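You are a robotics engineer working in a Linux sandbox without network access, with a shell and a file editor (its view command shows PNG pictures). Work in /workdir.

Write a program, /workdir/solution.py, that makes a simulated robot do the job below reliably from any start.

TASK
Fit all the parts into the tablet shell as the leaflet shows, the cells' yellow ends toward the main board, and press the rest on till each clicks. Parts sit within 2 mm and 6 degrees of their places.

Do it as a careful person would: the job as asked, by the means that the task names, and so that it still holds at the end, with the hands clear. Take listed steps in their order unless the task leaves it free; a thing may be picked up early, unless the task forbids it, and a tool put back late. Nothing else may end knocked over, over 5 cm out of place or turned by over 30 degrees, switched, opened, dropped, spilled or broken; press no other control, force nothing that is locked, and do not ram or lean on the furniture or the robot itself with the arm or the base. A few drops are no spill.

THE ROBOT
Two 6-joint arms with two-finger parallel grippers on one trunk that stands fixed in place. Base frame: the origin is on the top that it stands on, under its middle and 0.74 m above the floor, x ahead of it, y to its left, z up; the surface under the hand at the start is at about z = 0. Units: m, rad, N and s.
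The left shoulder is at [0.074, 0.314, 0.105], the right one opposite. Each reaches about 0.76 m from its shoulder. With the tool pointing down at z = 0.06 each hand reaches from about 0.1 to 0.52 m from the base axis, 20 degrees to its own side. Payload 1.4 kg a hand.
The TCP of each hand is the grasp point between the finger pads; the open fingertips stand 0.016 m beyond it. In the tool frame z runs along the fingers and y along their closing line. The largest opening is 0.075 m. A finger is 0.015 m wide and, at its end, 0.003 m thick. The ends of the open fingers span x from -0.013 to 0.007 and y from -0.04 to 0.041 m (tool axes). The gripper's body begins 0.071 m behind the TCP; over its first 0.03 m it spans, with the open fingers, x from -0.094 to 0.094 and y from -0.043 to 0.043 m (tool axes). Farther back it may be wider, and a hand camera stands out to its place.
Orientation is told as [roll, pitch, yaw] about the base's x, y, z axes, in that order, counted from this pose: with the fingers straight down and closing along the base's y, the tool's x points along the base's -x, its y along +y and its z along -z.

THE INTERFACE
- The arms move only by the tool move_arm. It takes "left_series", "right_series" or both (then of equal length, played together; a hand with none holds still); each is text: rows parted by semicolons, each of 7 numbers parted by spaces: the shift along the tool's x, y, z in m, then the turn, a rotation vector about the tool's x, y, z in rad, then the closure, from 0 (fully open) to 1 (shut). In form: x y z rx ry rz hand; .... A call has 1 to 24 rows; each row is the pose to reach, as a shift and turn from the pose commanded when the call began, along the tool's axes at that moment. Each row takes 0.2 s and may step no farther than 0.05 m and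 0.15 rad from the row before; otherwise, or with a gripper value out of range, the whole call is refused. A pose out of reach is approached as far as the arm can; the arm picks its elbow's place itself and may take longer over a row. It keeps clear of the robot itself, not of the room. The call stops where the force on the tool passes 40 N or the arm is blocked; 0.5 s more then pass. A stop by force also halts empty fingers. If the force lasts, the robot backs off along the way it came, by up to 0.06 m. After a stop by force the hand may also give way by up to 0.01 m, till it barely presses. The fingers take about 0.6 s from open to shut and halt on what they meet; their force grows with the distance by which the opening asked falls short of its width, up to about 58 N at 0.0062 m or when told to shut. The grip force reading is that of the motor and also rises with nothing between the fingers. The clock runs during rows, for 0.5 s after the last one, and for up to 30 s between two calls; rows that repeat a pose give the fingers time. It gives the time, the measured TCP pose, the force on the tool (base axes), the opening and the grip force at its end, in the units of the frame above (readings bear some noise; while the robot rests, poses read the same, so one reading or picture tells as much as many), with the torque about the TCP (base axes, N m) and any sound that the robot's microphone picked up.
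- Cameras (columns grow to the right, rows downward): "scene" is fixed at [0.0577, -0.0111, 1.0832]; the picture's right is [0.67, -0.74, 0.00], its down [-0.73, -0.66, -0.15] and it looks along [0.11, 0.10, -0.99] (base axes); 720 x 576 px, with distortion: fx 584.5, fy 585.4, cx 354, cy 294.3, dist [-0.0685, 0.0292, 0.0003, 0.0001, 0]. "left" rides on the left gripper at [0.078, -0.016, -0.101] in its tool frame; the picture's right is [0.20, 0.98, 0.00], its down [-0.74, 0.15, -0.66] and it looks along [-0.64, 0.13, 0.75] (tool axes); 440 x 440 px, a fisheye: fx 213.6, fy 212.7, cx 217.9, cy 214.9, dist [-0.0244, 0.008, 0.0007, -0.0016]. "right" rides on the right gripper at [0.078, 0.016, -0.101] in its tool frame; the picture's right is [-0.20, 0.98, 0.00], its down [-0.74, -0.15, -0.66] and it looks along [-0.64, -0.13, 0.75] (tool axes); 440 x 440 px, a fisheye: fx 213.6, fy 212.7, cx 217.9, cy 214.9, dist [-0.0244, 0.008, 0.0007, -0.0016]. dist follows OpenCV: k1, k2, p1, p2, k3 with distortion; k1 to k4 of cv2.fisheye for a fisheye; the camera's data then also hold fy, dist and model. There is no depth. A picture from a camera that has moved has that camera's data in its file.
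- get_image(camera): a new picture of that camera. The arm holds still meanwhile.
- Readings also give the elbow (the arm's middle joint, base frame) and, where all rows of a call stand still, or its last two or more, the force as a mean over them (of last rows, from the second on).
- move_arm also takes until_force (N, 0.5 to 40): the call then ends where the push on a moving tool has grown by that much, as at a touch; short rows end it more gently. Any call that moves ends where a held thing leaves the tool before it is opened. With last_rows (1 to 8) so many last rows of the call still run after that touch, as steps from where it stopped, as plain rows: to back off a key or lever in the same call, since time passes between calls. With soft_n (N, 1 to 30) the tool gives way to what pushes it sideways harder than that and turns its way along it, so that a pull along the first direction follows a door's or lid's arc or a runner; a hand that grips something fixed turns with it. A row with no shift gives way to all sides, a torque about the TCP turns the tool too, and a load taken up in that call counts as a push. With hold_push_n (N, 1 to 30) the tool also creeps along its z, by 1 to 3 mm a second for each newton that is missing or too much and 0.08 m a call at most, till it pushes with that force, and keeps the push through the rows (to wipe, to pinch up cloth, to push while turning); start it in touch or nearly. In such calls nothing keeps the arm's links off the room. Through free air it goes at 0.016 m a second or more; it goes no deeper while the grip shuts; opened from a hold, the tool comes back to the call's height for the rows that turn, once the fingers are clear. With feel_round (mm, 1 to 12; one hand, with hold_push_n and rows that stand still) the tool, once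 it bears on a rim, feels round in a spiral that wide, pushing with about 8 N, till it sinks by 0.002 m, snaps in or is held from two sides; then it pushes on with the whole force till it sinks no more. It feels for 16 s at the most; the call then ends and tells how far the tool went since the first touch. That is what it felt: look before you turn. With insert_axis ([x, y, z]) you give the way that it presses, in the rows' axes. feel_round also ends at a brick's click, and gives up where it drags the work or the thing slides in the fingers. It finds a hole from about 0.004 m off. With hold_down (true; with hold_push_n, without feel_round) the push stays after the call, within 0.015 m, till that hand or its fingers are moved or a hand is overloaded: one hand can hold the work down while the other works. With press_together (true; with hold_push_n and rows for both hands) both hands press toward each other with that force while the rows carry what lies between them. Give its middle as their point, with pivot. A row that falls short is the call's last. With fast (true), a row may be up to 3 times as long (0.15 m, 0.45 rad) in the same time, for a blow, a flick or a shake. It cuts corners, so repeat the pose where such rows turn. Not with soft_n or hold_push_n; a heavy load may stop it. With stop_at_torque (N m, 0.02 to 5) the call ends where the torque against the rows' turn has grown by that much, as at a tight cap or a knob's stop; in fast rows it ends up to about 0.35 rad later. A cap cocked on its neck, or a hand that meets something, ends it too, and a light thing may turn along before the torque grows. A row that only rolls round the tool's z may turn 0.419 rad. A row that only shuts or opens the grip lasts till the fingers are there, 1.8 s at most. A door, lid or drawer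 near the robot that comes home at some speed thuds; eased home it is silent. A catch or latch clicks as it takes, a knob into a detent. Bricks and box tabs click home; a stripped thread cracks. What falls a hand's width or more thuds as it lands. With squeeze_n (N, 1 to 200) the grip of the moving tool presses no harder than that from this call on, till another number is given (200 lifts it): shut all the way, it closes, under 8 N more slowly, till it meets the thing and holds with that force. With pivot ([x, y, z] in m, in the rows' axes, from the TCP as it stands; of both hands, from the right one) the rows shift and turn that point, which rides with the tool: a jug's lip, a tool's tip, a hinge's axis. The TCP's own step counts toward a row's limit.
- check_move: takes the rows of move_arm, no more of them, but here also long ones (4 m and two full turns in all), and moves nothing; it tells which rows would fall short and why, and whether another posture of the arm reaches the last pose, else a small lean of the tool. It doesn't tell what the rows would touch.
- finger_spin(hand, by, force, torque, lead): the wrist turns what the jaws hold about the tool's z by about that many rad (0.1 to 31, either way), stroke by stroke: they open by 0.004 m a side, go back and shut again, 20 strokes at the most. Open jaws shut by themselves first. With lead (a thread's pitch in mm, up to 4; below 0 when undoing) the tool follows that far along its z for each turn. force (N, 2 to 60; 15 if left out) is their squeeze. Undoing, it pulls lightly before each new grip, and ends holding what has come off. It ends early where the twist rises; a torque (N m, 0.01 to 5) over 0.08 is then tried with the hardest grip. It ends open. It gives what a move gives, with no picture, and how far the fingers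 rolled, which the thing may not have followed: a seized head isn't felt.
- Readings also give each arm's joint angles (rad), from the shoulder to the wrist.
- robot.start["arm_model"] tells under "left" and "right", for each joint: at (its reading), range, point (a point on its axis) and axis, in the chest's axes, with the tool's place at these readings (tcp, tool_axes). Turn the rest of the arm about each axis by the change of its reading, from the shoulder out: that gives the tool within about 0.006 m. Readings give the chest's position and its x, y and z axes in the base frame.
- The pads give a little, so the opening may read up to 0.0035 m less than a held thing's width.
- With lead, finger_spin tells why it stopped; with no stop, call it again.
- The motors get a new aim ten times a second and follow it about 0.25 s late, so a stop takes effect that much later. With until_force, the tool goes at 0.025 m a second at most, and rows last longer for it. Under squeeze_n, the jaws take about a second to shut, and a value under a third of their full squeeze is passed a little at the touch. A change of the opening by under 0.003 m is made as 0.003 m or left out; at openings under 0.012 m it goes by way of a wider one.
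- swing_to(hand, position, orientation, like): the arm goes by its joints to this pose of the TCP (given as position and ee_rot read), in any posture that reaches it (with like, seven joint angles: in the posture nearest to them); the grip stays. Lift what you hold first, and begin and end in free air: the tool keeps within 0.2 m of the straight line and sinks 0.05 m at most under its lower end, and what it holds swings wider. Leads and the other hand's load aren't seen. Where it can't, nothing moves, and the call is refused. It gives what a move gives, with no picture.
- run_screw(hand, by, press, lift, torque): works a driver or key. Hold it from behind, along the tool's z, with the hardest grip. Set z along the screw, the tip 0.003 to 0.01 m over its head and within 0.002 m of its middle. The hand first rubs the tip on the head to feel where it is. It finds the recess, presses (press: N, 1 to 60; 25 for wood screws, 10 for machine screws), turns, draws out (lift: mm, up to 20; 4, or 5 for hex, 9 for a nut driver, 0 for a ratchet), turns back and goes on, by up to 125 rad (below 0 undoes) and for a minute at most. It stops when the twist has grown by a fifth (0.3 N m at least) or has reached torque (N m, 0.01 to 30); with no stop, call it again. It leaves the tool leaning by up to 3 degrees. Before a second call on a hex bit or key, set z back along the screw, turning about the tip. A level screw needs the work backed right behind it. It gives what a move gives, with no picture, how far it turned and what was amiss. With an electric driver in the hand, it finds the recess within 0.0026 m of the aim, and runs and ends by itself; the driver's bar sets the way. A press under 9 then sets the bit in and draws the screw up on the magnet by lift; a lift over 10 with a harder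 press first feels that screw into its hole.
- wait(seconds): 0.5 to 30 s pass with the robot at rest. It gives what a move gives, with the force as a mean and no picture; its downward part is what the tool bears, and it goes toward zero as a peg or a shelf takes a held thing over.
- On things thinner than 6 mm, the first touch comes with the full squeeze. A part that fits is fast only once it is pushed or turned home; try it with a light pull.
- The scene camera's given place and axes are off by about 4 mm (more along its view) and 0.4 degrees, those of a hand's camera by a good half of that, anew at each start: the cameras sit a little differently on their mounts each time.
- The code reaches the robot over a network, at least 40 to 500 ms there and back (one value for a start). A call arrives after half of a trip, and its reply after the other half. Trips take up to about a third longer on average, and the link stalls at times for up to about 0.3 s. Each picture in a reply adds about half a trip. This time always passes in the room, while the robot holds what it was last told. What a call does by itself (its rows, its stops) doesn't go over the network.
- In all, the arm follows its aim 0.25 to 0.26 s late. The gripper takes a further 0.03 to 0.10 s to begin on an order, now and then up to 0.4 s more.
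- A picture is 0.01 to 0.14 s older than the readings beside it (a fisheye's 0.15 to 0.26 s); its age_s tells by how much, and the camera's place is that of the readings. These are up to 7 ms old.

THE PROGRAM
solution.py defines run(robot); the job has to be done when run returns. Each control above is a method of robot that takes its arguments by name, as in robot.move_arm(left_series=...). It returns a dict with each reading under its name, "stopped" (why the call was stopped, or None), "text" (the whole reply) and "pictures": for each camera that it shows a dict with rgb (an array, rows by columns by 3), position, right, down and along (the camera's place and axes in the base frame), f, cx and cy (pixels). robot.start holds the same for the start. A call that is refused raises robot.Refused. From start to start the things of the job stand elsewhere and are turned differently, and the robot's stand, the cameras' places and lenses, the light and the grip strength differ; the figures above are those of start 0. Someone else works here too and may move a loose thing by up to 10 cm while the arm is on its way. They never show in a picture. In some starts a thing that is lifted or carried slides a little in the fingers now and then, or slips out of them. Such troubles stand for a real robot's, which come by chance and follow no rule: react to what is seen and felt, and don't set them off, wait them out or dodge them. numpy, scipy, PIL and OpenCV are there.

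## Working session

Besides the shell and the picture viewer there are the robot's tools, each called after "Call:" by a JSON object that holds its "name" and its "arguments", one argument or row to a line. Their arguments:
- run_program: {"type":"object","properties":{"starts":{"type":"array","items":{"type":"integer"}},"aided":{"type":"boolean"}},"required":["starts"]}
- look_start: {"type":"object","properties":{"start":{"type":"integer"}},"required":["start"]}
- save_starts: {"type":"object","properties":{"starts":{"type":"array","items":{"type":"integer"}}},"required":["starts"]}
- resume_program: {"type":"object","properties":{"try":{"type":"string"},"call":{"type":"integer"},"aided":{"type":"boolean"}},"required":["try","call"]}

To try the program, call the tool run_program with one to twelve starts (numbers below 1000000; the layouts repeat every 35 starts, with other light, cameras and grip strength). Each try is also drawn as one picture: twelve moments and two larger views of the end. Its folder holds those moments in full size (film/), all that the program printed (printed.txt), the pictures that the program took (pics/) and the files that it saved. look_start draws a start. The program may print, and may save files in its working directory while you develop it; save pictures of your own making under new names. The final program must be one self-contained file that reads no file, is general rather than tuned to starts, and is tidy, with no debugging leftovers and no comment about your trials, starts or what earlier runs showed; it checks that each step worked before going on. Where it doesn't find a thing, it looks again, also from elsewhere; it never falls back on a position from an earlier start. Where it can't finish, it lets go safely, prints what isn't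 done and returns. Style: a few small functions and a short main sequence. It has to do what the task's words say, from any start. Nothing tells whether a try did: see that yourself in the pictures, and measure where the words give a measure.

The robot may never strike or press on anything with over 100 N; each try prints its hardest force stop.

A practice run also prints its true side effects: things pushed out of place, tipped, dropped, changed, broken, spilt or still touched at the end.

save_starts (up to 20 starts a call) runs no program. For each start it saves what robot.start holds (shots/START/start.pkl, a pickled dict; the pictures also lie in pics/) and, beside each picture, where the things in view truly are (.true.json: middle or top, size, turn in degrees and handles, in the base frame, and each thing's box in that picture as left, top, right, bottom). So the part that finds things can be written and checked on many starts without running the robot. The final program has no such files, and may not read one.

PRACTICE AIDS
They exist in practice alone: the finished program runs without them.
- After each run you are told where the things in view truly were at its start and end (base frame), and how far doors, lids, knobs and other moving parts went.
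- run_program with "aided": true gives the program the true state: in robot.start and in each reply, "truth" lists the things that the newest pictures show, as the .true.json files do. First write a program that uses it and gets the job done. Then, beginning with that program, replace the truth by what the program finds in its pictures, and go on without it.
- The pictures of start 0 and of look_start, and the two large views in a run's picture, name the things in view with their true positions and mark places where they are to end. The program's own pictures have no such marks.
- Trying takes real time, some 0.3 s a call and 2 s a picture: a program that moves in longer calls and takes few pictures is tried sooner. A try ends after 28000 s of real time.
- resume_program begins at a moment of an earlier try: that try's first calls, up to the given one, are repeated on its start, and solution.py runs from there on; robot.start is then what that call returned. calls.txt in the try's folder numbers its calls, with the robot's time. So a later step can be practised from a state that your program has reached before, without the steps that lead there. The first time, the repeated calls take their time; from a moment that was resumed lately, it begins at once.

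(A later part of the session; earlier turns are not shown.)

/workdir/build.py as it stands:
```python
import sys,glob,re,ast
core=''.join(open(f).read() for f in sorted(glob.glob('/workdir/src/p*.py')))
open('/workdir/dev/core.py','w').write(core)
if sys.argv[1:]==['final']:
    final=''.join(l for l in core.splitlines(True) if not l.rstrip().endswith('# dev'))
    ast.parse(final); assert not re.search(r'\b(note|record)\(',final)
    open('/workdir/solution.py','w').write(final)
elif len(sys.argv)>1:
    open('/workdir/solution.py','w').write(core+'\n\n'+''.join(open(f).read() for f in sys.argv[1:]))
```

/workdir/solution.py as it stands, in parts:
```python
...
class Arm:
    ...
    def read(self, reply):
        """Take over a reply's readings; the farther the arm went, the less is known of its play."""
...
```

```bash
cd /workdir && wc -l src/* && python3 build.py exp/main.py && ls exp | head -50 && cat exp/main.py
```

```text
  103 src/p1_geometry.py
  143 src/p2_shapes.py
   77 src/p3_belief.py
  281 src/p4_vision.py
   58 src/p4b_search.py
  276 src/p5_arm.py
  313 src/p6_bench.py
  178 src/p7_plan.py
  346 src/p8_job.py
 1775 total
common.py
e1.py
e2.py
e3.py
e4.py
e5.py
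e6.py
flat.py
grips.py
lab.py
late.py
main.py
near.py
reach.py
scrape.py
shove.py
skew.py
slips.py
tangle.py
two.py
import pickle,traceback,os
np.set_printoptions(precision=2,suppress=True,linewidth=220)
class Logged:
    def __init__(s,robot): s.robot=robot; s.start=robot.start; s.Refused=robot.Refused; s.calls=[]; s.t=0; s.fits=[]; s.out=open('log.txt','w',buffering=1)
    def __getattr__(s,name):
        def call(**k):
            try: r=getattr(s.robot,name)(**k)
            except s.Refused as e: s.calls.append((name,k,str(e))); raise
            s.t=r.get('t',s.t); s.calls.append((name,k,{a:b for a,b in r.items() if a!='pictures'}))
            for p in r.get('pictures',{}).values(): p['call']=len(s.calls)
            x=[l for l in r['text'].split('\n') if l and not l.startswith(('left_','right_','chest','t:','taken')) and 'joints allow' not in l and 'went since' not in l and l!='heard: snap' and not l.startswith(('every row','stops so far','head pan','hardest press'))]
            if x: note('   !',name,str(x)[:300])
            return r
        return call
def note(*a): print('%4d %4d'%(len(LOG.calls),LOG.t),*a,file=LOG.out)
def record(what,view,sk,name,*a):
    if sk is None: return
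    LOG.fits.append((what,{k:v for k,v in view.picture.items() if k!='rgb'},view.camera.gain,view.camera.pose(),name,a,[(getattr(b,'name','finger'),b.slot.start,b.pose(),getattr(b.parent,'name',None if b.parent is None else 'tool'),b.local) for b in sk.bodies]))
    LOG.last=LOG.__dict__.get('last',[]); print('            .',what,str(name).replace(' ','_'),*['%.2f'%x if abs(x)<1.01 else '%.0f'%x for x in a],file=LOG.out)
job=run
def run(robot):
    global LOG; LOG=Logged(robot)
    try: job(LOG)
    except Exception: note(traceback.format_exc())
    finally: note('END cpu',time.process_time()); pickle.dump((LOG.calls,LOG.fits),open('log.pkl','wb'))
```

```bash
cd /workdir && cat src/p8_job.py
```

```text
# ---------------------------------------------------------------- the job

AWKWARD = 12
NUDGED = [3, 3, 1.5, 60, 60, 100]


def slid(part):
    """How far a held part may have moved between the fingers."""
    x, y = abs(part.local[1, :2])
    return [.5 + 1.5 * y, .5 + 1.5 * x, 2, 60 + 40 * x, 60 + 40 * y, 30]


def close_in(bench, arm, part, goal, tolerance, tries):
    """Move and look till the tool, or the part that it holds, is where the goal wants it; false if it won't get there."""
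    held = part.parent is arm.tool
    for attempt in range(tries + 4):
        if not arm.go(goal()):
            return False
        part.loosen([.03, .03, .1, 3, 3, 3] if held else [.15, .15, .1, 3, 3, 3])
        seen = bench.look(arm, part, slid(part), blind=part.name in SHINY) if held else bench.look(arm, part, steady=True)
        point = part.local if held else np.eye(4)
        miss = twist(inv(goal() @ point) @ arm.tool.pose() @ point) / MM
        note('   miss', miss, '%.2f' % seen)  # dev
        if 0 <= seen < part.faint / 4 and not held:
            return False
        if seen >= 0 and (abs(miss) < np.array(tolerance) * (1 + attempt / 10 + (attempt >= tries) / 2)).all():
            return True
    return False


def approach(bench, part):
    """Bring a hand over a part and choose a way to take it as it is seen from there; None if it is not there."""
    for _ in range(4):
        way, before = plan(bench, part), part.pose()
        if not way.arm:
            break
        way.arm.opening = min(OPEN, way.width + .02)
        way.arm.travel(raised(before @ way.grip, .045))
        part.loosen([1, 1, .2, 10, 10, 25])
        seen = bench.look(way.arm, part, [8, 8, 2, 80, 80, 150])
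        if seen < 0:
            part.failed.append(way.mark)
        elif seen < part.faint / (3 if part.parent in bench.trays and not part.failed else 1):
            return None
        elif norm(twist(inv(before) @ part.pose()) / [.006, .006, .002, .06, .06, .1]) < 1.5:
            break
    return way


def clasp(bench, part, way):
    """Close the fingers; tells where the part sits between them, seen while it still lies at its known height."""
    arm, closing = way.arm, way.grip[:3, 1]
    if way.shallow:
        arm.go(part.pose() @ way.grip)
        arm.push(min(22, 5 + 5 * len(part.failed)))
    arm.grip(0)
    off = twist(inv(part.pose()) @ arm.tool.pose() @ inv(way.grip))
    note('   closed', arm.width, off * 1e3, 'plan z %.1f' % (way.grip[2, 3] * 1e3), arm.force)  # dev
    if abs(arm.width - way.width) > .003:
        arm.grip(min(OPEN, way.width + 2 * GAP))
        return None
    part.nudge(np.r_[closing * (closing @ off[:3]), 0, 0, off[5]])
    along, across = abs(closing[1::-1]).round(), abs(closing[:2]).round()
    part.loosen([*.25 + 4 * across, .05, 8, 8, 80])
    bench.world.tie(part, arm.tool, part.seen_from(arm.tool), [*.1 + 99 * along, 99, 999, 999, 999 if part.name == 'motor' else 6])
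    bench.look(arm, part)
    note('   clasp', twist(way.grip @ part.seen_from(arm.tool)) * 1e3)  # dev
    return part.seen_from(arm.tool)


def descend(bench, part, way, pose, gap=GAP, tolerance=(2, 1.5, 1.3)):
    """Bring the open fingers down to where they are to shut, given the pose to take the part at."""
    arm, above = way.arm, lambda height: lambda: raised(pose() @ way.grip, height)
    arm.grip(min(OPEN, way.width + 2 * gap + .001))
    return (close_in(bench, arm, part, above(.011), [1.3, 1.3, 3, 40, 40, 40], 4)
            and close_in(bench, arm, part, above(.003 * way.shallow), np.r_[tolerance, 60, 60, 40] + np.eye(6)[2] * way.shallow, 4))


def tucked(bench, part):
    """The shift that draws a part out from under the shell's edge; zero if it is free."""
    x, y, z = apply(part.seen_from(bench.shell), part.underside(1, 21)).T
    depth = np.where((abs(x) < .125) & (z < .014), .085 - abs(y), 0).max()
    return bench.shell.pose()[:3, 1] * np.sign(y.mean()) * (depth + .004) * (depth > 0)


def pick(bench, part, way):
    """Take a part and lift it; false unless it is in the fingers."""
    if not descend(bench, part, way, part.pose):
        return False
    arm, held, aside = way.arm, clasp(bench, part, way), tucked(bench, part)
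    if held is not None and aside.any():
        note('   tucked', aside * 1e3)  # dev
        arm.shift(aside + (0, 0, .005), (.2, .5, .8, 1, 1))
    if way.shallow or aside.any():
        arm.ease()
    else:
        arm.rise(.035, 4)
    if held is not None and holds(way):
        part.put(arm.tool, held, [.15, .15, .5, 25, 25, 10])
    return part.parent is arm.tool


def place(bench, part, way):
    """Carry the held part to just over its target; false if it doesn't get there."""
    arm, target = way.arm, lambda: bench.shell.pose() @ way.target
    above = lambda height: lambda: raised(target() @ inv(part.local), height)
    if not arm.travel(above(.03)()) or not holds(way):
        return False
    seen = bench.look(arm, part, slid(part))
    height = release_height(bench, part, target(), inv(part.local), way.width)
    note('   in hand', twist(way.grip @ part.local) * 1e3, 'release', height, '%.2f' % seen)  # dev
    slack = 3 if not way.target[2, 3] else .35 if part.name == 'cell' else .5
    return (close_in(bench, arm, part, above(height + .005), [2, 2, 3, 60, 60, 60], 2) and
            close_in(bench, arm, part, above(height), [slack, slack, max(1.2, slack), 40, 40, slack / part.radius], 10))


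def holds(way):
    return way.arm.width > way.width - .003


def lower(bench, part, way):
    """Bring a held part straight down till it is just clear of what lies below."""
    arm, others = way.arm, bench.known(part)
    footprint, height = bench.ground(part, part.pose(), 1)
    room = min(*apply(part.pose(), footprint)[:, 2] - height, finger_room(arm.tool.pose(), way.width, .002, others))
    arm.go(raised(arm.tool.pose(), min(0, .004 - room)), 4)


def release(bench, part, way):
    """Open as wide as there is room, come clear and see where the part lies; false if it is not seen."""
    arm, tool = way.arm, way.arm.tool.pose()
    note('   drop', holds(way) and offset(bench, part, way.target))  # dev
    gaps = [gap for gap in (.006, .004, .003) if finger_room(tool, way.width, gap, bench.known(part)) > 0
            and finger_room(tool, way.width + 2 * gap, 0, [part]) > -MM]
    if holds(way) and norm(offset(bench, part, way.target)[:2]) < 5:
        pose = part.seen_from(bench.shell)
        part.put(bench.shell, flat(*pose[:2, 3], way.target[2, 3] + MM, heading(pose)), [1, 1, 1, 25, 25, 25])
    else:
        bench.settle(part)
    arm.grip(min(OPEN, way.width + 2 * max(gaps, default=.002)))
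    arm.rise(.022)
    return bench.look(arm, part, NUDGED) > part.faint / 2


def touch(bench, part, spot, ahead=(0, 0, 0), wanted=lambda: True):
    """Set shut fingertips on a spot of a part if that is still wanted after a look; gives their arm if they got there."""
    point = lambda: apply(part.pose(), [*spot[:2], .01])
    arm, turn = pressing(bench, point() - [0, 0, .007], ahead)
    if arm is None:
        return None

    def above(height=.0035):
        pose = flat(*point()) @ turn
        return raised(pose, height - finger_room(pose, 0, 0, bench.known()))

    arm.opening = 0
    arm.travel(above(.025))
    arm.grip(0)
    if arm.width > .004:
        arm.grip(arm.width + .008)
    part.loosen([.5, .5, .2, 5, 5, 15])
    bench.look(arm, part, NUDGED if part.seat is None else None)
    note('   laid', offset(bench, part, min(free_seats(bench, part), key=lambda seat: norm(offset(bench, part, seat)[:2]))))  # dev
    if part.found and not arm.opening and wanted() and close_in(bench, arm, part, above, [1.2, 1.2, 1.7, 90, 90, 90], 5):
        arm.go(above(0))
        return arm


def shove(bench, part):
    """Push a part to where it is easier to take, as over the edge of a tray; false if that can't be done."""
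    push = better_place(bench, part)
    arm = push and touch(bench, part, *push)
    if arm:
        shift, start = push[1], arm.tool.pose()
        note('   drag', push[0] * 1e3, shift * 1e3)  # dev
        arm.push(4)
        arm.push(4, shift + .003 * unit(shift), 24)
        moved = (arm.tool.pose() - start)[:2, 3] - .003 * unit(shift)[:2]
        arm.ease()
        part.put(None, flat(*moved) @ part.pose(), [4, 4, 2, 50, 50, 100])
    return bool(arm)


def carry(bench, part):
    """Take a part to its seat or a place to regrip it; false if it is then not seen."""
    way = approach(bench, part)
    if not way:
        part.decoys.append(part.place())
        return False
    part.last = part.place()
    if way.cost > AWKWARD and shove(bench, part):
        return True
    if not way.arm:
        part.decoys.append(part.place())
        return False
    if not pick(bench, part, way):
        part.failed.append(way.mark)
        if not way.arm.go(raised(part.pose() @ way.grip, .03)):
            way.arm.ease()
        part.loosen([2, 2, .5, 30, 30, 60])
        return True
    if not any(place(bench, part, way) for _ in range(3) if holds(way)) and holds(way):
        lower(bench, part, way)
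    part.last = part.place()
    return release(bench, part, way)


def offset(bench, part, seat):
    return twist(inv(bench.shell.pose() @ seat) @ part.pose()) / MM


def seat_near(bench, part, within=6):
    """The seat that a part lies squarely in, within so many mm, if any."""
    for seat in free_seats(bench, part) if part.found else []:
        off = offset(bench, part, seat)
        if norm(off[:2]) < within and (abs(off[5]) < 80 or part.name == 'motor'):
            return seat


def astray(bench, part, seat):
    """How far a part's shift and its turn each take it from a seat, in mm."""
    off = offset(bench, part, seat)
    return norm(off[:2]), .6 * abs(off[5]) * part.radius * (part.name != 'motor')


def centre(bench, part, seat):
    """Square a part that lies beside its seat by narrowing the fingers till one is at the seat's edge; false if they can't."""
    off, home = offset(bench, part, seat)[:3] * (MM, MM, 0), lambda: raised(bench.shell.pose() @ seat, MM / 2)
    gap, (shifted, turned) = .0025 + max(.0016, abs(off).max()), astray(bench, part, seat)
    poses, widths, shallow, marks, costs = grips(bench, part, home(), gap, False)
    across = poses[:, :3, 1] @ off
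    useful = ((abs(across) > .55 * norm(off)) | (turned > shifted)) & (costs < 9) & (widths / 2 + abs(across) < OPEN / 2 - .0015)
    arm, k = choose(bench, home() @ poses, np.where(useful, costs - 2000 * abs(across), np.inf))
    if arm is None:
        return False
    side = np.sign(across[k]) * (shifted > turned)
    way = Way(0, arm, poses[k] @ flat(y=-side * MM / 2), widths[k], shallow[k], marks[k], seat)
    note('   centre', off * 1e3, arm.side, way.mark, way.shallow)  # dev
    arm.opening = opening = min(OPEN, way.width + 2 * gap + .001)
    arm.travel(raised(home() @ way.grip, .025))
    if bench.look(arm, part, NUDGED) and descend(bench, part, way, home, gap, (1.5, .5, .7)):
        if way.shallow:
            arm.go(home() @ way.grip)
            arm.push(3)
        aside = twist(inv(home() @ poses[k]) @ arm.tool.pose())[1]
        arm.grip(way.width + 2 * max(0, -side * aside), 6)
        note('   squeezed', arm.width * 1e3, aside * 1e3, twist(inv(home() @ poses[k]) @ arm.tool.pose()) * 1e3)  # dev
        arm.grip(opening)
        part.nudge(np.r_[-poses[k, :3, 1] * across[k], 0, 0, -offset(bench, part, seat)[5] * MM / 2])
    arm.ease()
    part.loosen([1, 1, .7, 30, 30, 20])
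    bench.look(arm, part, NUDGED)
    note('   centred', offset(bench, part, seat))  # dev
    return True


def press(bench, part, spot):
    """Press a spot of a part that lies in its seat, ever harder, till it clicks."""
    arm, heard = touch(bench, part, np.array(spot) * MM, wanted=lambda: seat_near(bench, part, 1.8) is not None), len(bench.sounds)
    if arm is None:
        return
    for force in (13, 22, 30, 30):
        if 'snap' in bench.sounds[heard:] or not arm.push(force):
            break
        note('   press', spot, force, arm.force, bench.sounds[heard:])  # dev
    arm.ease()
    if 'snap' not in bench.sounds[heard:]:
        part.loosen([.7, .7, .7, 20, 20, 20])
        bench.look(arm, part, NUDGED)


def fitted(bench, part, heard):
    """True if a part is in a seat: a cell lying flat in it, anything else having clicked since so many sounds."""
    seat = seat_near(bench, part)
    if seat is not None and part.name == 'cell':
        return (abs(offset(bench, part, seat)) < [.9, .9, 1.2, 20, 20, 25]).all()
    return seat is not None and bench.sounds[heard:][-1:] == ['snap']


def fasten(bench, part, heard):
    """If a part lies at a seat, get it home; true if it is then fitted."""
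    note('   lies', offset(bench, part, min(free_seats(bench, part), key=lambda seat: norm(offset(bench, part, seat)[:2]))))  # dev
    spots, presses, allowed = itertools.cycle(PRESS.get(part.name, [(0, 0)])), 0, 1.1
    for attempt in range(8):
        seat = seat_near(bench, part)
        if seat is None or fitted(bench, part, heard):
            break
        miss = max(astray(bench, part, seat))
        if (part.name == 'cell' or miss > allowed) and attempt < 7 and centre(bench, part, seat):
            presses, allowed = 0, 1.6
        elif miss < 1.6 and part.name != 'cell' and presses < 3:
            press(bench, part, next(spots))
            presses, allowed = presses + 1, 0 if presses else .7
        else:
            break
    if not fitted(bench, part, heard):
        return False
    part.seat = seat_near(bench, part)
    part.put(bench.shell, part.seat, [.3, .3, .2, 3, 3, 8])
    bench.look(next(arm for arm in bench.arms if not arm.parked), part)
    note('   DONE', part.name, offset(bench, part, part.seat))  # dev
    return True


def fit_in(bench, part):
    """Get one part into a seat, however often it has to be found and taken again."""
    part.last, heard = part.place(), len(bench.sounds)
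    for attempt in range(15):
        note('PART', part.name, attempt)  # dev
        if not (part.found and carry(bench, part)):
            part.found = False
            bench.seek([part], part.last, NEARBY)
        if fasten(bench, part, heard):
            return
    raise Unfinished(f'the {part.name} does not stay in its seat')


def secure(bench, last):
    """Press again, nearest first, as long as a part that has clicked is heard to have come loose."""
    latched = [part for part in bench.parts if part.seat is not None and part.name != 'cell']
    loose = lambda: bench.sounds.count('snap') - bench.sounds.count('pop') < len(latched)
    for part in sorted(latched, key=lambda part: norm(part.place() - last.place())):
        if loose():
            note('SECURE', part.name)  # dev
            press(bench, part, PRESS.get(part.name, [(0, 0)])[0])
    if loose():
        raise Unfinished('a part has come loose')


def assemble(bench):
    for part in sorted(bench.parts, key=lambda part: (list(SEATS).index(part.name), -part.place()[2])):
        fit_in(bench, part)
        secure(bench, part)


def run(robot):
    bench = Bench(robot)
    try:
        bench.survey()
        assemble(bench)
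    except Unfinished as trouble:
        print(f'Stopped, as {trouble}. Not fitted:', ', '.join(part.name for part in bench.parts if part.seat is None))
    for arm in bench.arms:
        arm.park(True)
```

```bash
cd /workdir && cat src/p6_bench.py
```

```text
# ---------------------------------------------------------------- what lies where

FOUND = .5
NEARBY, EVERYWHERE = .11, .7
FOOT = .036, .1
EYE, SIGHT = np.array([.078, 0, -.118]), np.array([(-.65, 0, .76), (-.76, 0, -.65)])


class Unfinished(Exception):
    pass


class Thing(Body):
    def __init__(self, world, name):
        super().__init__(world, None, np.eye(4), [0] * 6, SHAPES[name])
        self.name, self.found, self.seat = name, False, None
        self.failed, self.decoys, self.leads = [], [], []
        self.corners = np.concatenate([solid.corners for solid in self.solids])
        self.radius = norm(self.corners[:, :2], axis=1).max()
        self.faint = .15 if name in SHINY else .3
        self.basis = np.diag([1, 1, 1, 1, 1, name != 'motor'])

    def place(self):
        return self.pose()[:3, 3]

    def underside(self, share=1, count=11):
        ticks = np.linspace(-share, share, count)
        return self.corners.max(0) * list(itertools.product(ticks, ticks, [0]))


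def headroom(points, things, margin=0):
    """How far each point can sink till it meets the table or one of the things."""
    room = points[..., 2].copy()
    for thing in things:
        pose = thing.pose()
        near = norm(points[..., :2] - pose[:2, 3], axis=-1) < thing.radius + margin
        for solid in thing.solids if near.any() else []:
            normals = solid.normals @ pose[:3, :3].T
            gap = (points[near] - pose[:3, 3]) @ normals.T - solid.offsets - margin * (abs(normals[:, 2]) < .7)
            up = normals[:, 2] >= 0
            meets = gap / (normals[:, 2] + np.where(up, 1e-6, -1e-6))
            enter, leave = meets[:, up].max(1), meets[:, ~up].min(1)
            room[near] = np.minimum(room[near], np.where(enter <= leave, enter, np.inf))
    return room


class Bench:
    """The arms, the shell, the trays and the parts, and the ways to find and follow them."""

    def __init__(self, robot):
        self.robot, self.world, self.sounds = robot, World(), []
        self.arms = [Arm(robot, self.world, side, self.sounds) for side in ('left', 'right')]
        self.camera = Camera(self.world, None, camera_pose(robot.start['pictures']['scene']), [4, 4, 6, 7, 7, 7])
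        self.shell, self.trays = Thing(self.world, 'shell'), [Thing(self.world, name) for name in STANDS]
        self.shell.local, self.parts = flat(.3, .1, 0, -np.pi / 2), []
        for tray in self.trays:
            for name, x, y, yaw in STANDS[tray.name]:
                self.parts.append(Thing(self.world, name))
                if name not in STREWN:
                    self.parts[-1].put(tray, flat(x * MM, y * MM, .012, np.radians(yaw)), [.4, .4, .1, 2, 2, 10])

    def known(self, but=None):
        return [thing for thing in [self.shell, *self.trays, *self.parts] if thing.found and thing is not but]

    def around(self, view):
        """The known things that are near enough to count in a picture, and the fingers."""
        eye = view.camera.pose()[:3, 3]
        things = [thing for thing in self.known() if norm(thing.place()[:2] - eye[:2]) < thing.radius + 1.3 * eye[2]]
        return things + sum([arm.fingers for arm in self.arms if arm.camera is view.camera], [])

    def track(self, view, but):
        """Fit the known things, but some, to a picture; gives the shell or tray that fills most of it if that doesn't match."""
        things, saved, fits = self.around(view), self.world.save(), []
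        wanted = [thing for thing in things if thing not in but and thing.parent not in but[1:]]
        for rough, stages in (1, STAGES[1:]), (1, STAGES), (3, STAGES[1:]):
            sketch = fit(self.world, view, things, wanted, rough, stages)
            if sketch is None:
                return None
            fits.append((sketch.support(*wanted)[0], sketch, self.world.save()))
            self.world.restore(saved)
            if fits[-1][0] > .78:
                break
        _, sketch, fitted = max(fits, key=lambda found: found[0])
        share, points, stand = max([(*sketch.support(stand), stand) for stand in [self.shell, *self.trays]], key=lambda mark: mark[1])
        self.world.restore(fitted)  # dev
        record('track', view, sketch, stand.name, share, points)  # dev
        self.world.restore(saved)  # dev
        if share < .4 and points > 80:
            return stand
        self.world.restore(fitted)
        view.known = sketch

    def orient(self, view, part=None, steady=False):
        """Place a picture among the known things, searching for one that is not where it should be; false if it is needed and not found.

        The part in question counts among them only if it is steady."""
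        doubtful = None if steady else part
        stand = self.track(view, [doubtful])
        if not stand:
            return True
        before = self.world.save()
        if not self.find(stand, view, stand.place(), .14):
            below = norm(stand.place()[:2] - view.camera.pose()[:2, 3]) < stand.radius + .06
            needed = stand is self.shell and below or part and stand is part.parent
            return not needed and not self.track(view, [doubtful, stand])
        pose, moved = stand.seen_from(view.camera), self.world.save()
        self.world.restore(before)
        if not self.world.tie(stand, view.camera, pose, [3, 3, 3, 15, 15, 15]):
            note('   moved', stand.name)  # dev
            self.world.restore(moved)
        return not self.track(view, [doubtful])

    def match(self, view, thing, rough):
        """Fit one thing, with what it carries, to a picture.

        Tells how well it is seen, at how many points, and how much that counts where it wasn't known to lie."""
        things = self.around(view)
        things += [thing] * (thing not in things)
        wanted = [other for other in things if other is thing or other.parent is thing]
        sketch = fit(self.world, view, things, wanted, rough)
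        share, points = sketch.support(*wanted) if sketch else (0, 0)
        (likeness, visible), weight = sketch.likeness(thing) if points else (0, 0), 1
        if points and thing in self.parts:
            weight = min(1, .25 + visible) ** 2 * min(1, points / 20) * (sketch.novelty(thing, view.known) if view.known else 1)
        elif points:
            weight = min(1, points / 250)
        record('match', view, sketch, thing.name, share, points, likeness, weight, *thing.place()[:2] * 1e3)  # dev
        return share * likeness, points, weight

    def bareness(self, view, part):
        """Share of the known edges under a part that show in a picture all the same."""
        others = [thing for thing in self.around(view) if thing is not part]
        sketch = Sketch(view, others)
        if not sketch.trace(others):
            return 0
        sketch.compare(2, .25)
        sketch.pull(np.zeros(len(sketch.points)), .5)
        view.known = sketch
        return sketch.bareness(part)

    def look(self, arm, part, slack=None, steady=False, blind=False):
        """Follow the hand and a part in a new picture; tells how well the part is seen, below 0 if nothing fits.

        A part that matches clearly better within the slack around its place is taken to have moved;
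        one whose place shows bare is lost.
        A blind look follows the hand alone."""
        view = arm.view()
        if not self.orient(view, part, steady):
            arm.rest()
            return -1
        if blind:
            return 0
        before = self.world.save()
        score, points, _ = self.match(view, part, 0)
        best, bar = self.world.save(), score + 2 / np.sqrt(points + 40)
        for _ in range(2):
            if slack and bar < .85:
                self.world.restore(before)
                part.loosen(slack)
                other = self.match(view, part, 2)[0]
                if other > bar:
                    note('   shifted', twist(inv(before[1][self.world.bodies.index(part)]['local']) @ part.local) * 1e3)  # dev
                    score, bar, best = other, other, self.world.save()
        if slack and score < .8 and part.parent is not arm.tool:
            self.world.restore(best)
            if self.bareness(view, part) > max(.7, score + .2):
                note('   bare', score)  # dev
                self.world.restore(before)
                part.found = False
                return self.find(part, view, part.place(), .04)
            self.world.restore(before)
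            other = score < .7 and self.find(part, view, part.place(), .04, max(FOUND, bar))
            if other:
                return other
        self.world.restore(best)
        return score

    def lay(self, thing, pose, eye):
        """Suppose a thing at a level pose, slid along the line of sight till it rests on what is known."""
        thing.found = True
        if thing not in self.parts:
            thing.put(None, pose, [15, 15, .5, 3, 3, 80])
            for part in self.parts:
                part.found |= part.parent is thing
            return
        guess = pose[:3, 3].copy()
        for _ in range(2):
            height = np.percentile(self.ground(thing, pose, .8)[1], 70)
            pose = frame(guess + (eye - guess) * (height - guess[2]) / (eye[2] - guess[2]), pose[:3, :3])
        thing.put(None, pose, [6, 6, 3, 90, 90, 100])

    def ground(self, part, pose, share):
        """Points on that share of a part's underside, and the height of what is known to lie below them."""
        footprint = part.underside(share)
        points = apply(pose, footprint)
        return footprint, points[:, 2] - headroom(points, self.known(part))

    def settle(self, part):
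        """Suppose a part tilted as it would come to rest on what is under it."""
        x, y, _ = part.place()
        level = flat(x, y, 0, heading(part.pose()))
        footprint, height = self.ground(part, level, 1)
        plane = optimize.linprog([1, 0, 0], -np.c_[np.ones(len(height)), footprint[:, :2]], -height, bounds=(None, None)).x
        pitch, roll = np.arcsin(np.clip(plane[1:], -.7, .7))
        part.put(None, level @ frame((0, 0, plane[0]), (roll, -pitch, 0)), [3, 3, 1.5, 50, 50, 60])

    def allowed(self, thing, place):
        """False for places off the table, on an arm's foot or the leaflet, or taken by a like part."""
        if not self.shell.found:
            return .1 < place[0] < .5
        if any((abs(place[:2] - arm.links.base[:2]) < FOOT).all() for arm in self.arms):
            return False
        x, y, _ = apply(inv(self.shell.pose()), place)
        twins = [other for other in self.known(thing) if other.name == thing.name]
        left, far = (-.58, .3 if x < -.24 else .17) if thing.name in (*STREWN, *STANDS) else (-.42, .15)
        return (-.36 < y < far and left < x < .52
                and all(norm(twin.place()[:2] - place[:2]) > .8 * twin.corners.max(0)[:2].min() for twin in twins))

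    def find(self, thing, view, centre, reach, bar=FOUND):
        """Search a picture for a thing within reach of a place; tells how well it is seen, 0 if not above the bar."""
        eye, saved, best = view.camera.pose()[:3, 3], self.world.save(), (bar, None)
        if thing in self.parts:
            pitch, span = max(eye[2] / view.focal, thing.radius / 18), np.pi / SYMMETRY.get(thing.name, 2)
            guesses = search(view, thing.solids, centre, reach, pitch, .012, heading(thing.pose()) + np.array([-span, span]))
        else:
            load = [solid.moved(part.local) for part in self.parts if part.parent is thing for solid in part.solids]
            pitch = .007 if thing is self.shell else .004
            guesses = search(view, thing.solids + load, centre, reach, pitch, 0, (-2.5, -.6))
        guesses = [pose for _, pose in guesses if abs(pose[:2, 3] - centre[:2]).max() < reach + .01 and self.allowed(thing, pose[:3, 3])]
        for pose in guesses[:6] if thing in self.parts else guesses[:2] * 3:
            self.lay(thing, pose, eye)
            score, _, weight = self.match(view, thing, 2)
            if score > FOUND and weight > .2:
                thing.leads.append(thing.place())
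            score *= weight * .75 ** sum(norm(decoy - thing.place()) < thing.radius for decoy in thing.decoys)
            if score > best[0]:
                best = score, self.world.save()
            self.world.restore(saved)
        if best[1] and thing in self.parts:
            self.world.restore(best[1])
            self.settle(thing)
            score, _, weight = self.match(view, thing, 1)
            if score * weight > .95 * best[0]:
                best = score * weight, self.world.save()
                note('   settled', thing.pose()[2, :2] * 1e3)  # dev
        if best[1]:
            self.world.restore(best[1])
            note('found', thing.name, 'score %.2f' % best[0], thing.place() * 1e3, np.degrees(heading(thing.pose())))  # dev
        return best[0] if best[1] else 0

    def use(self, arm):
        self.arms[1 - self.arms.index(arm)].park(True)
        arm.park(False)
        return arm

    def overlook(self, spots, weights, sharp):
        """A picture that shows much of these spots, best from within a distance, and how well it shows each."""
        places = RANDOM.normal(RANDOM.choice(spots, 800, p=weights / weights.sum()), .06)
        poses = np.array([flat(x if self.shell.found else min(x, .33), y, z, yaw) @ frame(turn=(0, lean, 0)) @ DOWN for (x, y, _), z, yaw, lean
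                          in zip(places, *RANDOM.uniform((.06, -2.5, -.4), (.15, 2.5, 0), (800, 3)).T)])
        sights = (spots - poses[:, None, :3, 3]) @ poses[:, :3, :3] - EYE
        ahead, down = np.moveaxis(unit(sights) @ SIGHT.T, -1, 0)
        shown = (ahead > .68) * (down < -.22) * np.minimum(1, sharp / norm(sights, axis=-1)) ** 4
        arm, k = choose(self, poses, -3 * np.log(shown @ weights + 1e-9), 2.5)
        if arm is None:
            return self.scene(), 0
        arm.opening = OPEN
        arm.travel(poses[k])
        return arm.view(), shown[k]

    def scene(self):
        return View(self.robot.get_image(camera='scene')['pictures']['scene'], self.camera)

    def seek(self, things, place, reach):
        """Look around a place, ever farther and from other sides, till all these things are found.

        A good match that was too much hidden to count is followed up from close by."""
        grid = itertools.product(np.arange(0, .56, .025), np.arange(-.9, .7, .025), [.01])
        spots = np.array([spot for spot in grid if self.allowed(things[0], spot)])
        unseen, size, distance = 1, min(thing.radius for thing in things), norm(spots - place, axis=1)
        followed = []
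        for thing in things:
            thing.leads.clear()
        for k in range(35):
            weights = unseen * ((distance < reach + .03) / (1 + (distance / reach) ** 2) ** 3 + 1e-12)
            leads = [lead for thing in things if not thing.found for lead in thing.leads
                     if self.allowed(thing, lead) and all(norm(lead - other) > .015 for other in followed)]
            if leads and k % 3:
                followed.append(leads[-1])
                note('   lead', leads[-1] * 1e3)  # dev
                view, shown = self.overlook(np.array(leads[-1:]), np.ones(1), .17)[0], 0
            else:
                view, shown = (self.scene(), 0) if k % 6 == 0 and size > .04 else self.overlook(spots, weights, .17 + 3 * size)
            eye, unseen = view.camera.pose()[:3, 3], unseen * (1 - .85 * shown)
            area = min((place, reach), (eye, 1.3 * eye[2]), key=lambda area: area[1])
            for thing in things if self.orient(view) else []:
                if not thing.found:
                    self.find(thing, view, *area, np.clip(FOUND + .05 - k / 100, .35, FOUND))
            if all(thing.found for thing in things):
                return
            reach = min(1.15 * reach, EVERYWHERE if size > .04 else 1.4 * NEARBY)
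        raise Unfinished(f'the {next(thing.name for thing in things if not thing.found)} is not found')

    def survey(self):
        for arm in self.arms:
            arm.sync()
            fit(self.world, arm.view(), arm.fingers, arm.fingers)
        self.seek([self.shell], np.array([.28, -.15, 0]), .4)
        self.orient(self.scene())
        note('scene', self.shell.place() * 1e3, np.degrees(heading(self.shell.pose())))  # dev
        self.seek(self.trays + [part for part in self.parts if not part.parent], self.shell.place(), EVERYWHERE)
```

```bash
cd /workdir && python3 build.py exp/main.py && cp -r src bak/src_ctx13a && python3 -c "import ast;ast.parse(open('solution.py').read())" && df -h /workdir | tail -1
```

```text
/dev/vda        252G  3.8G   78G   5% /
```

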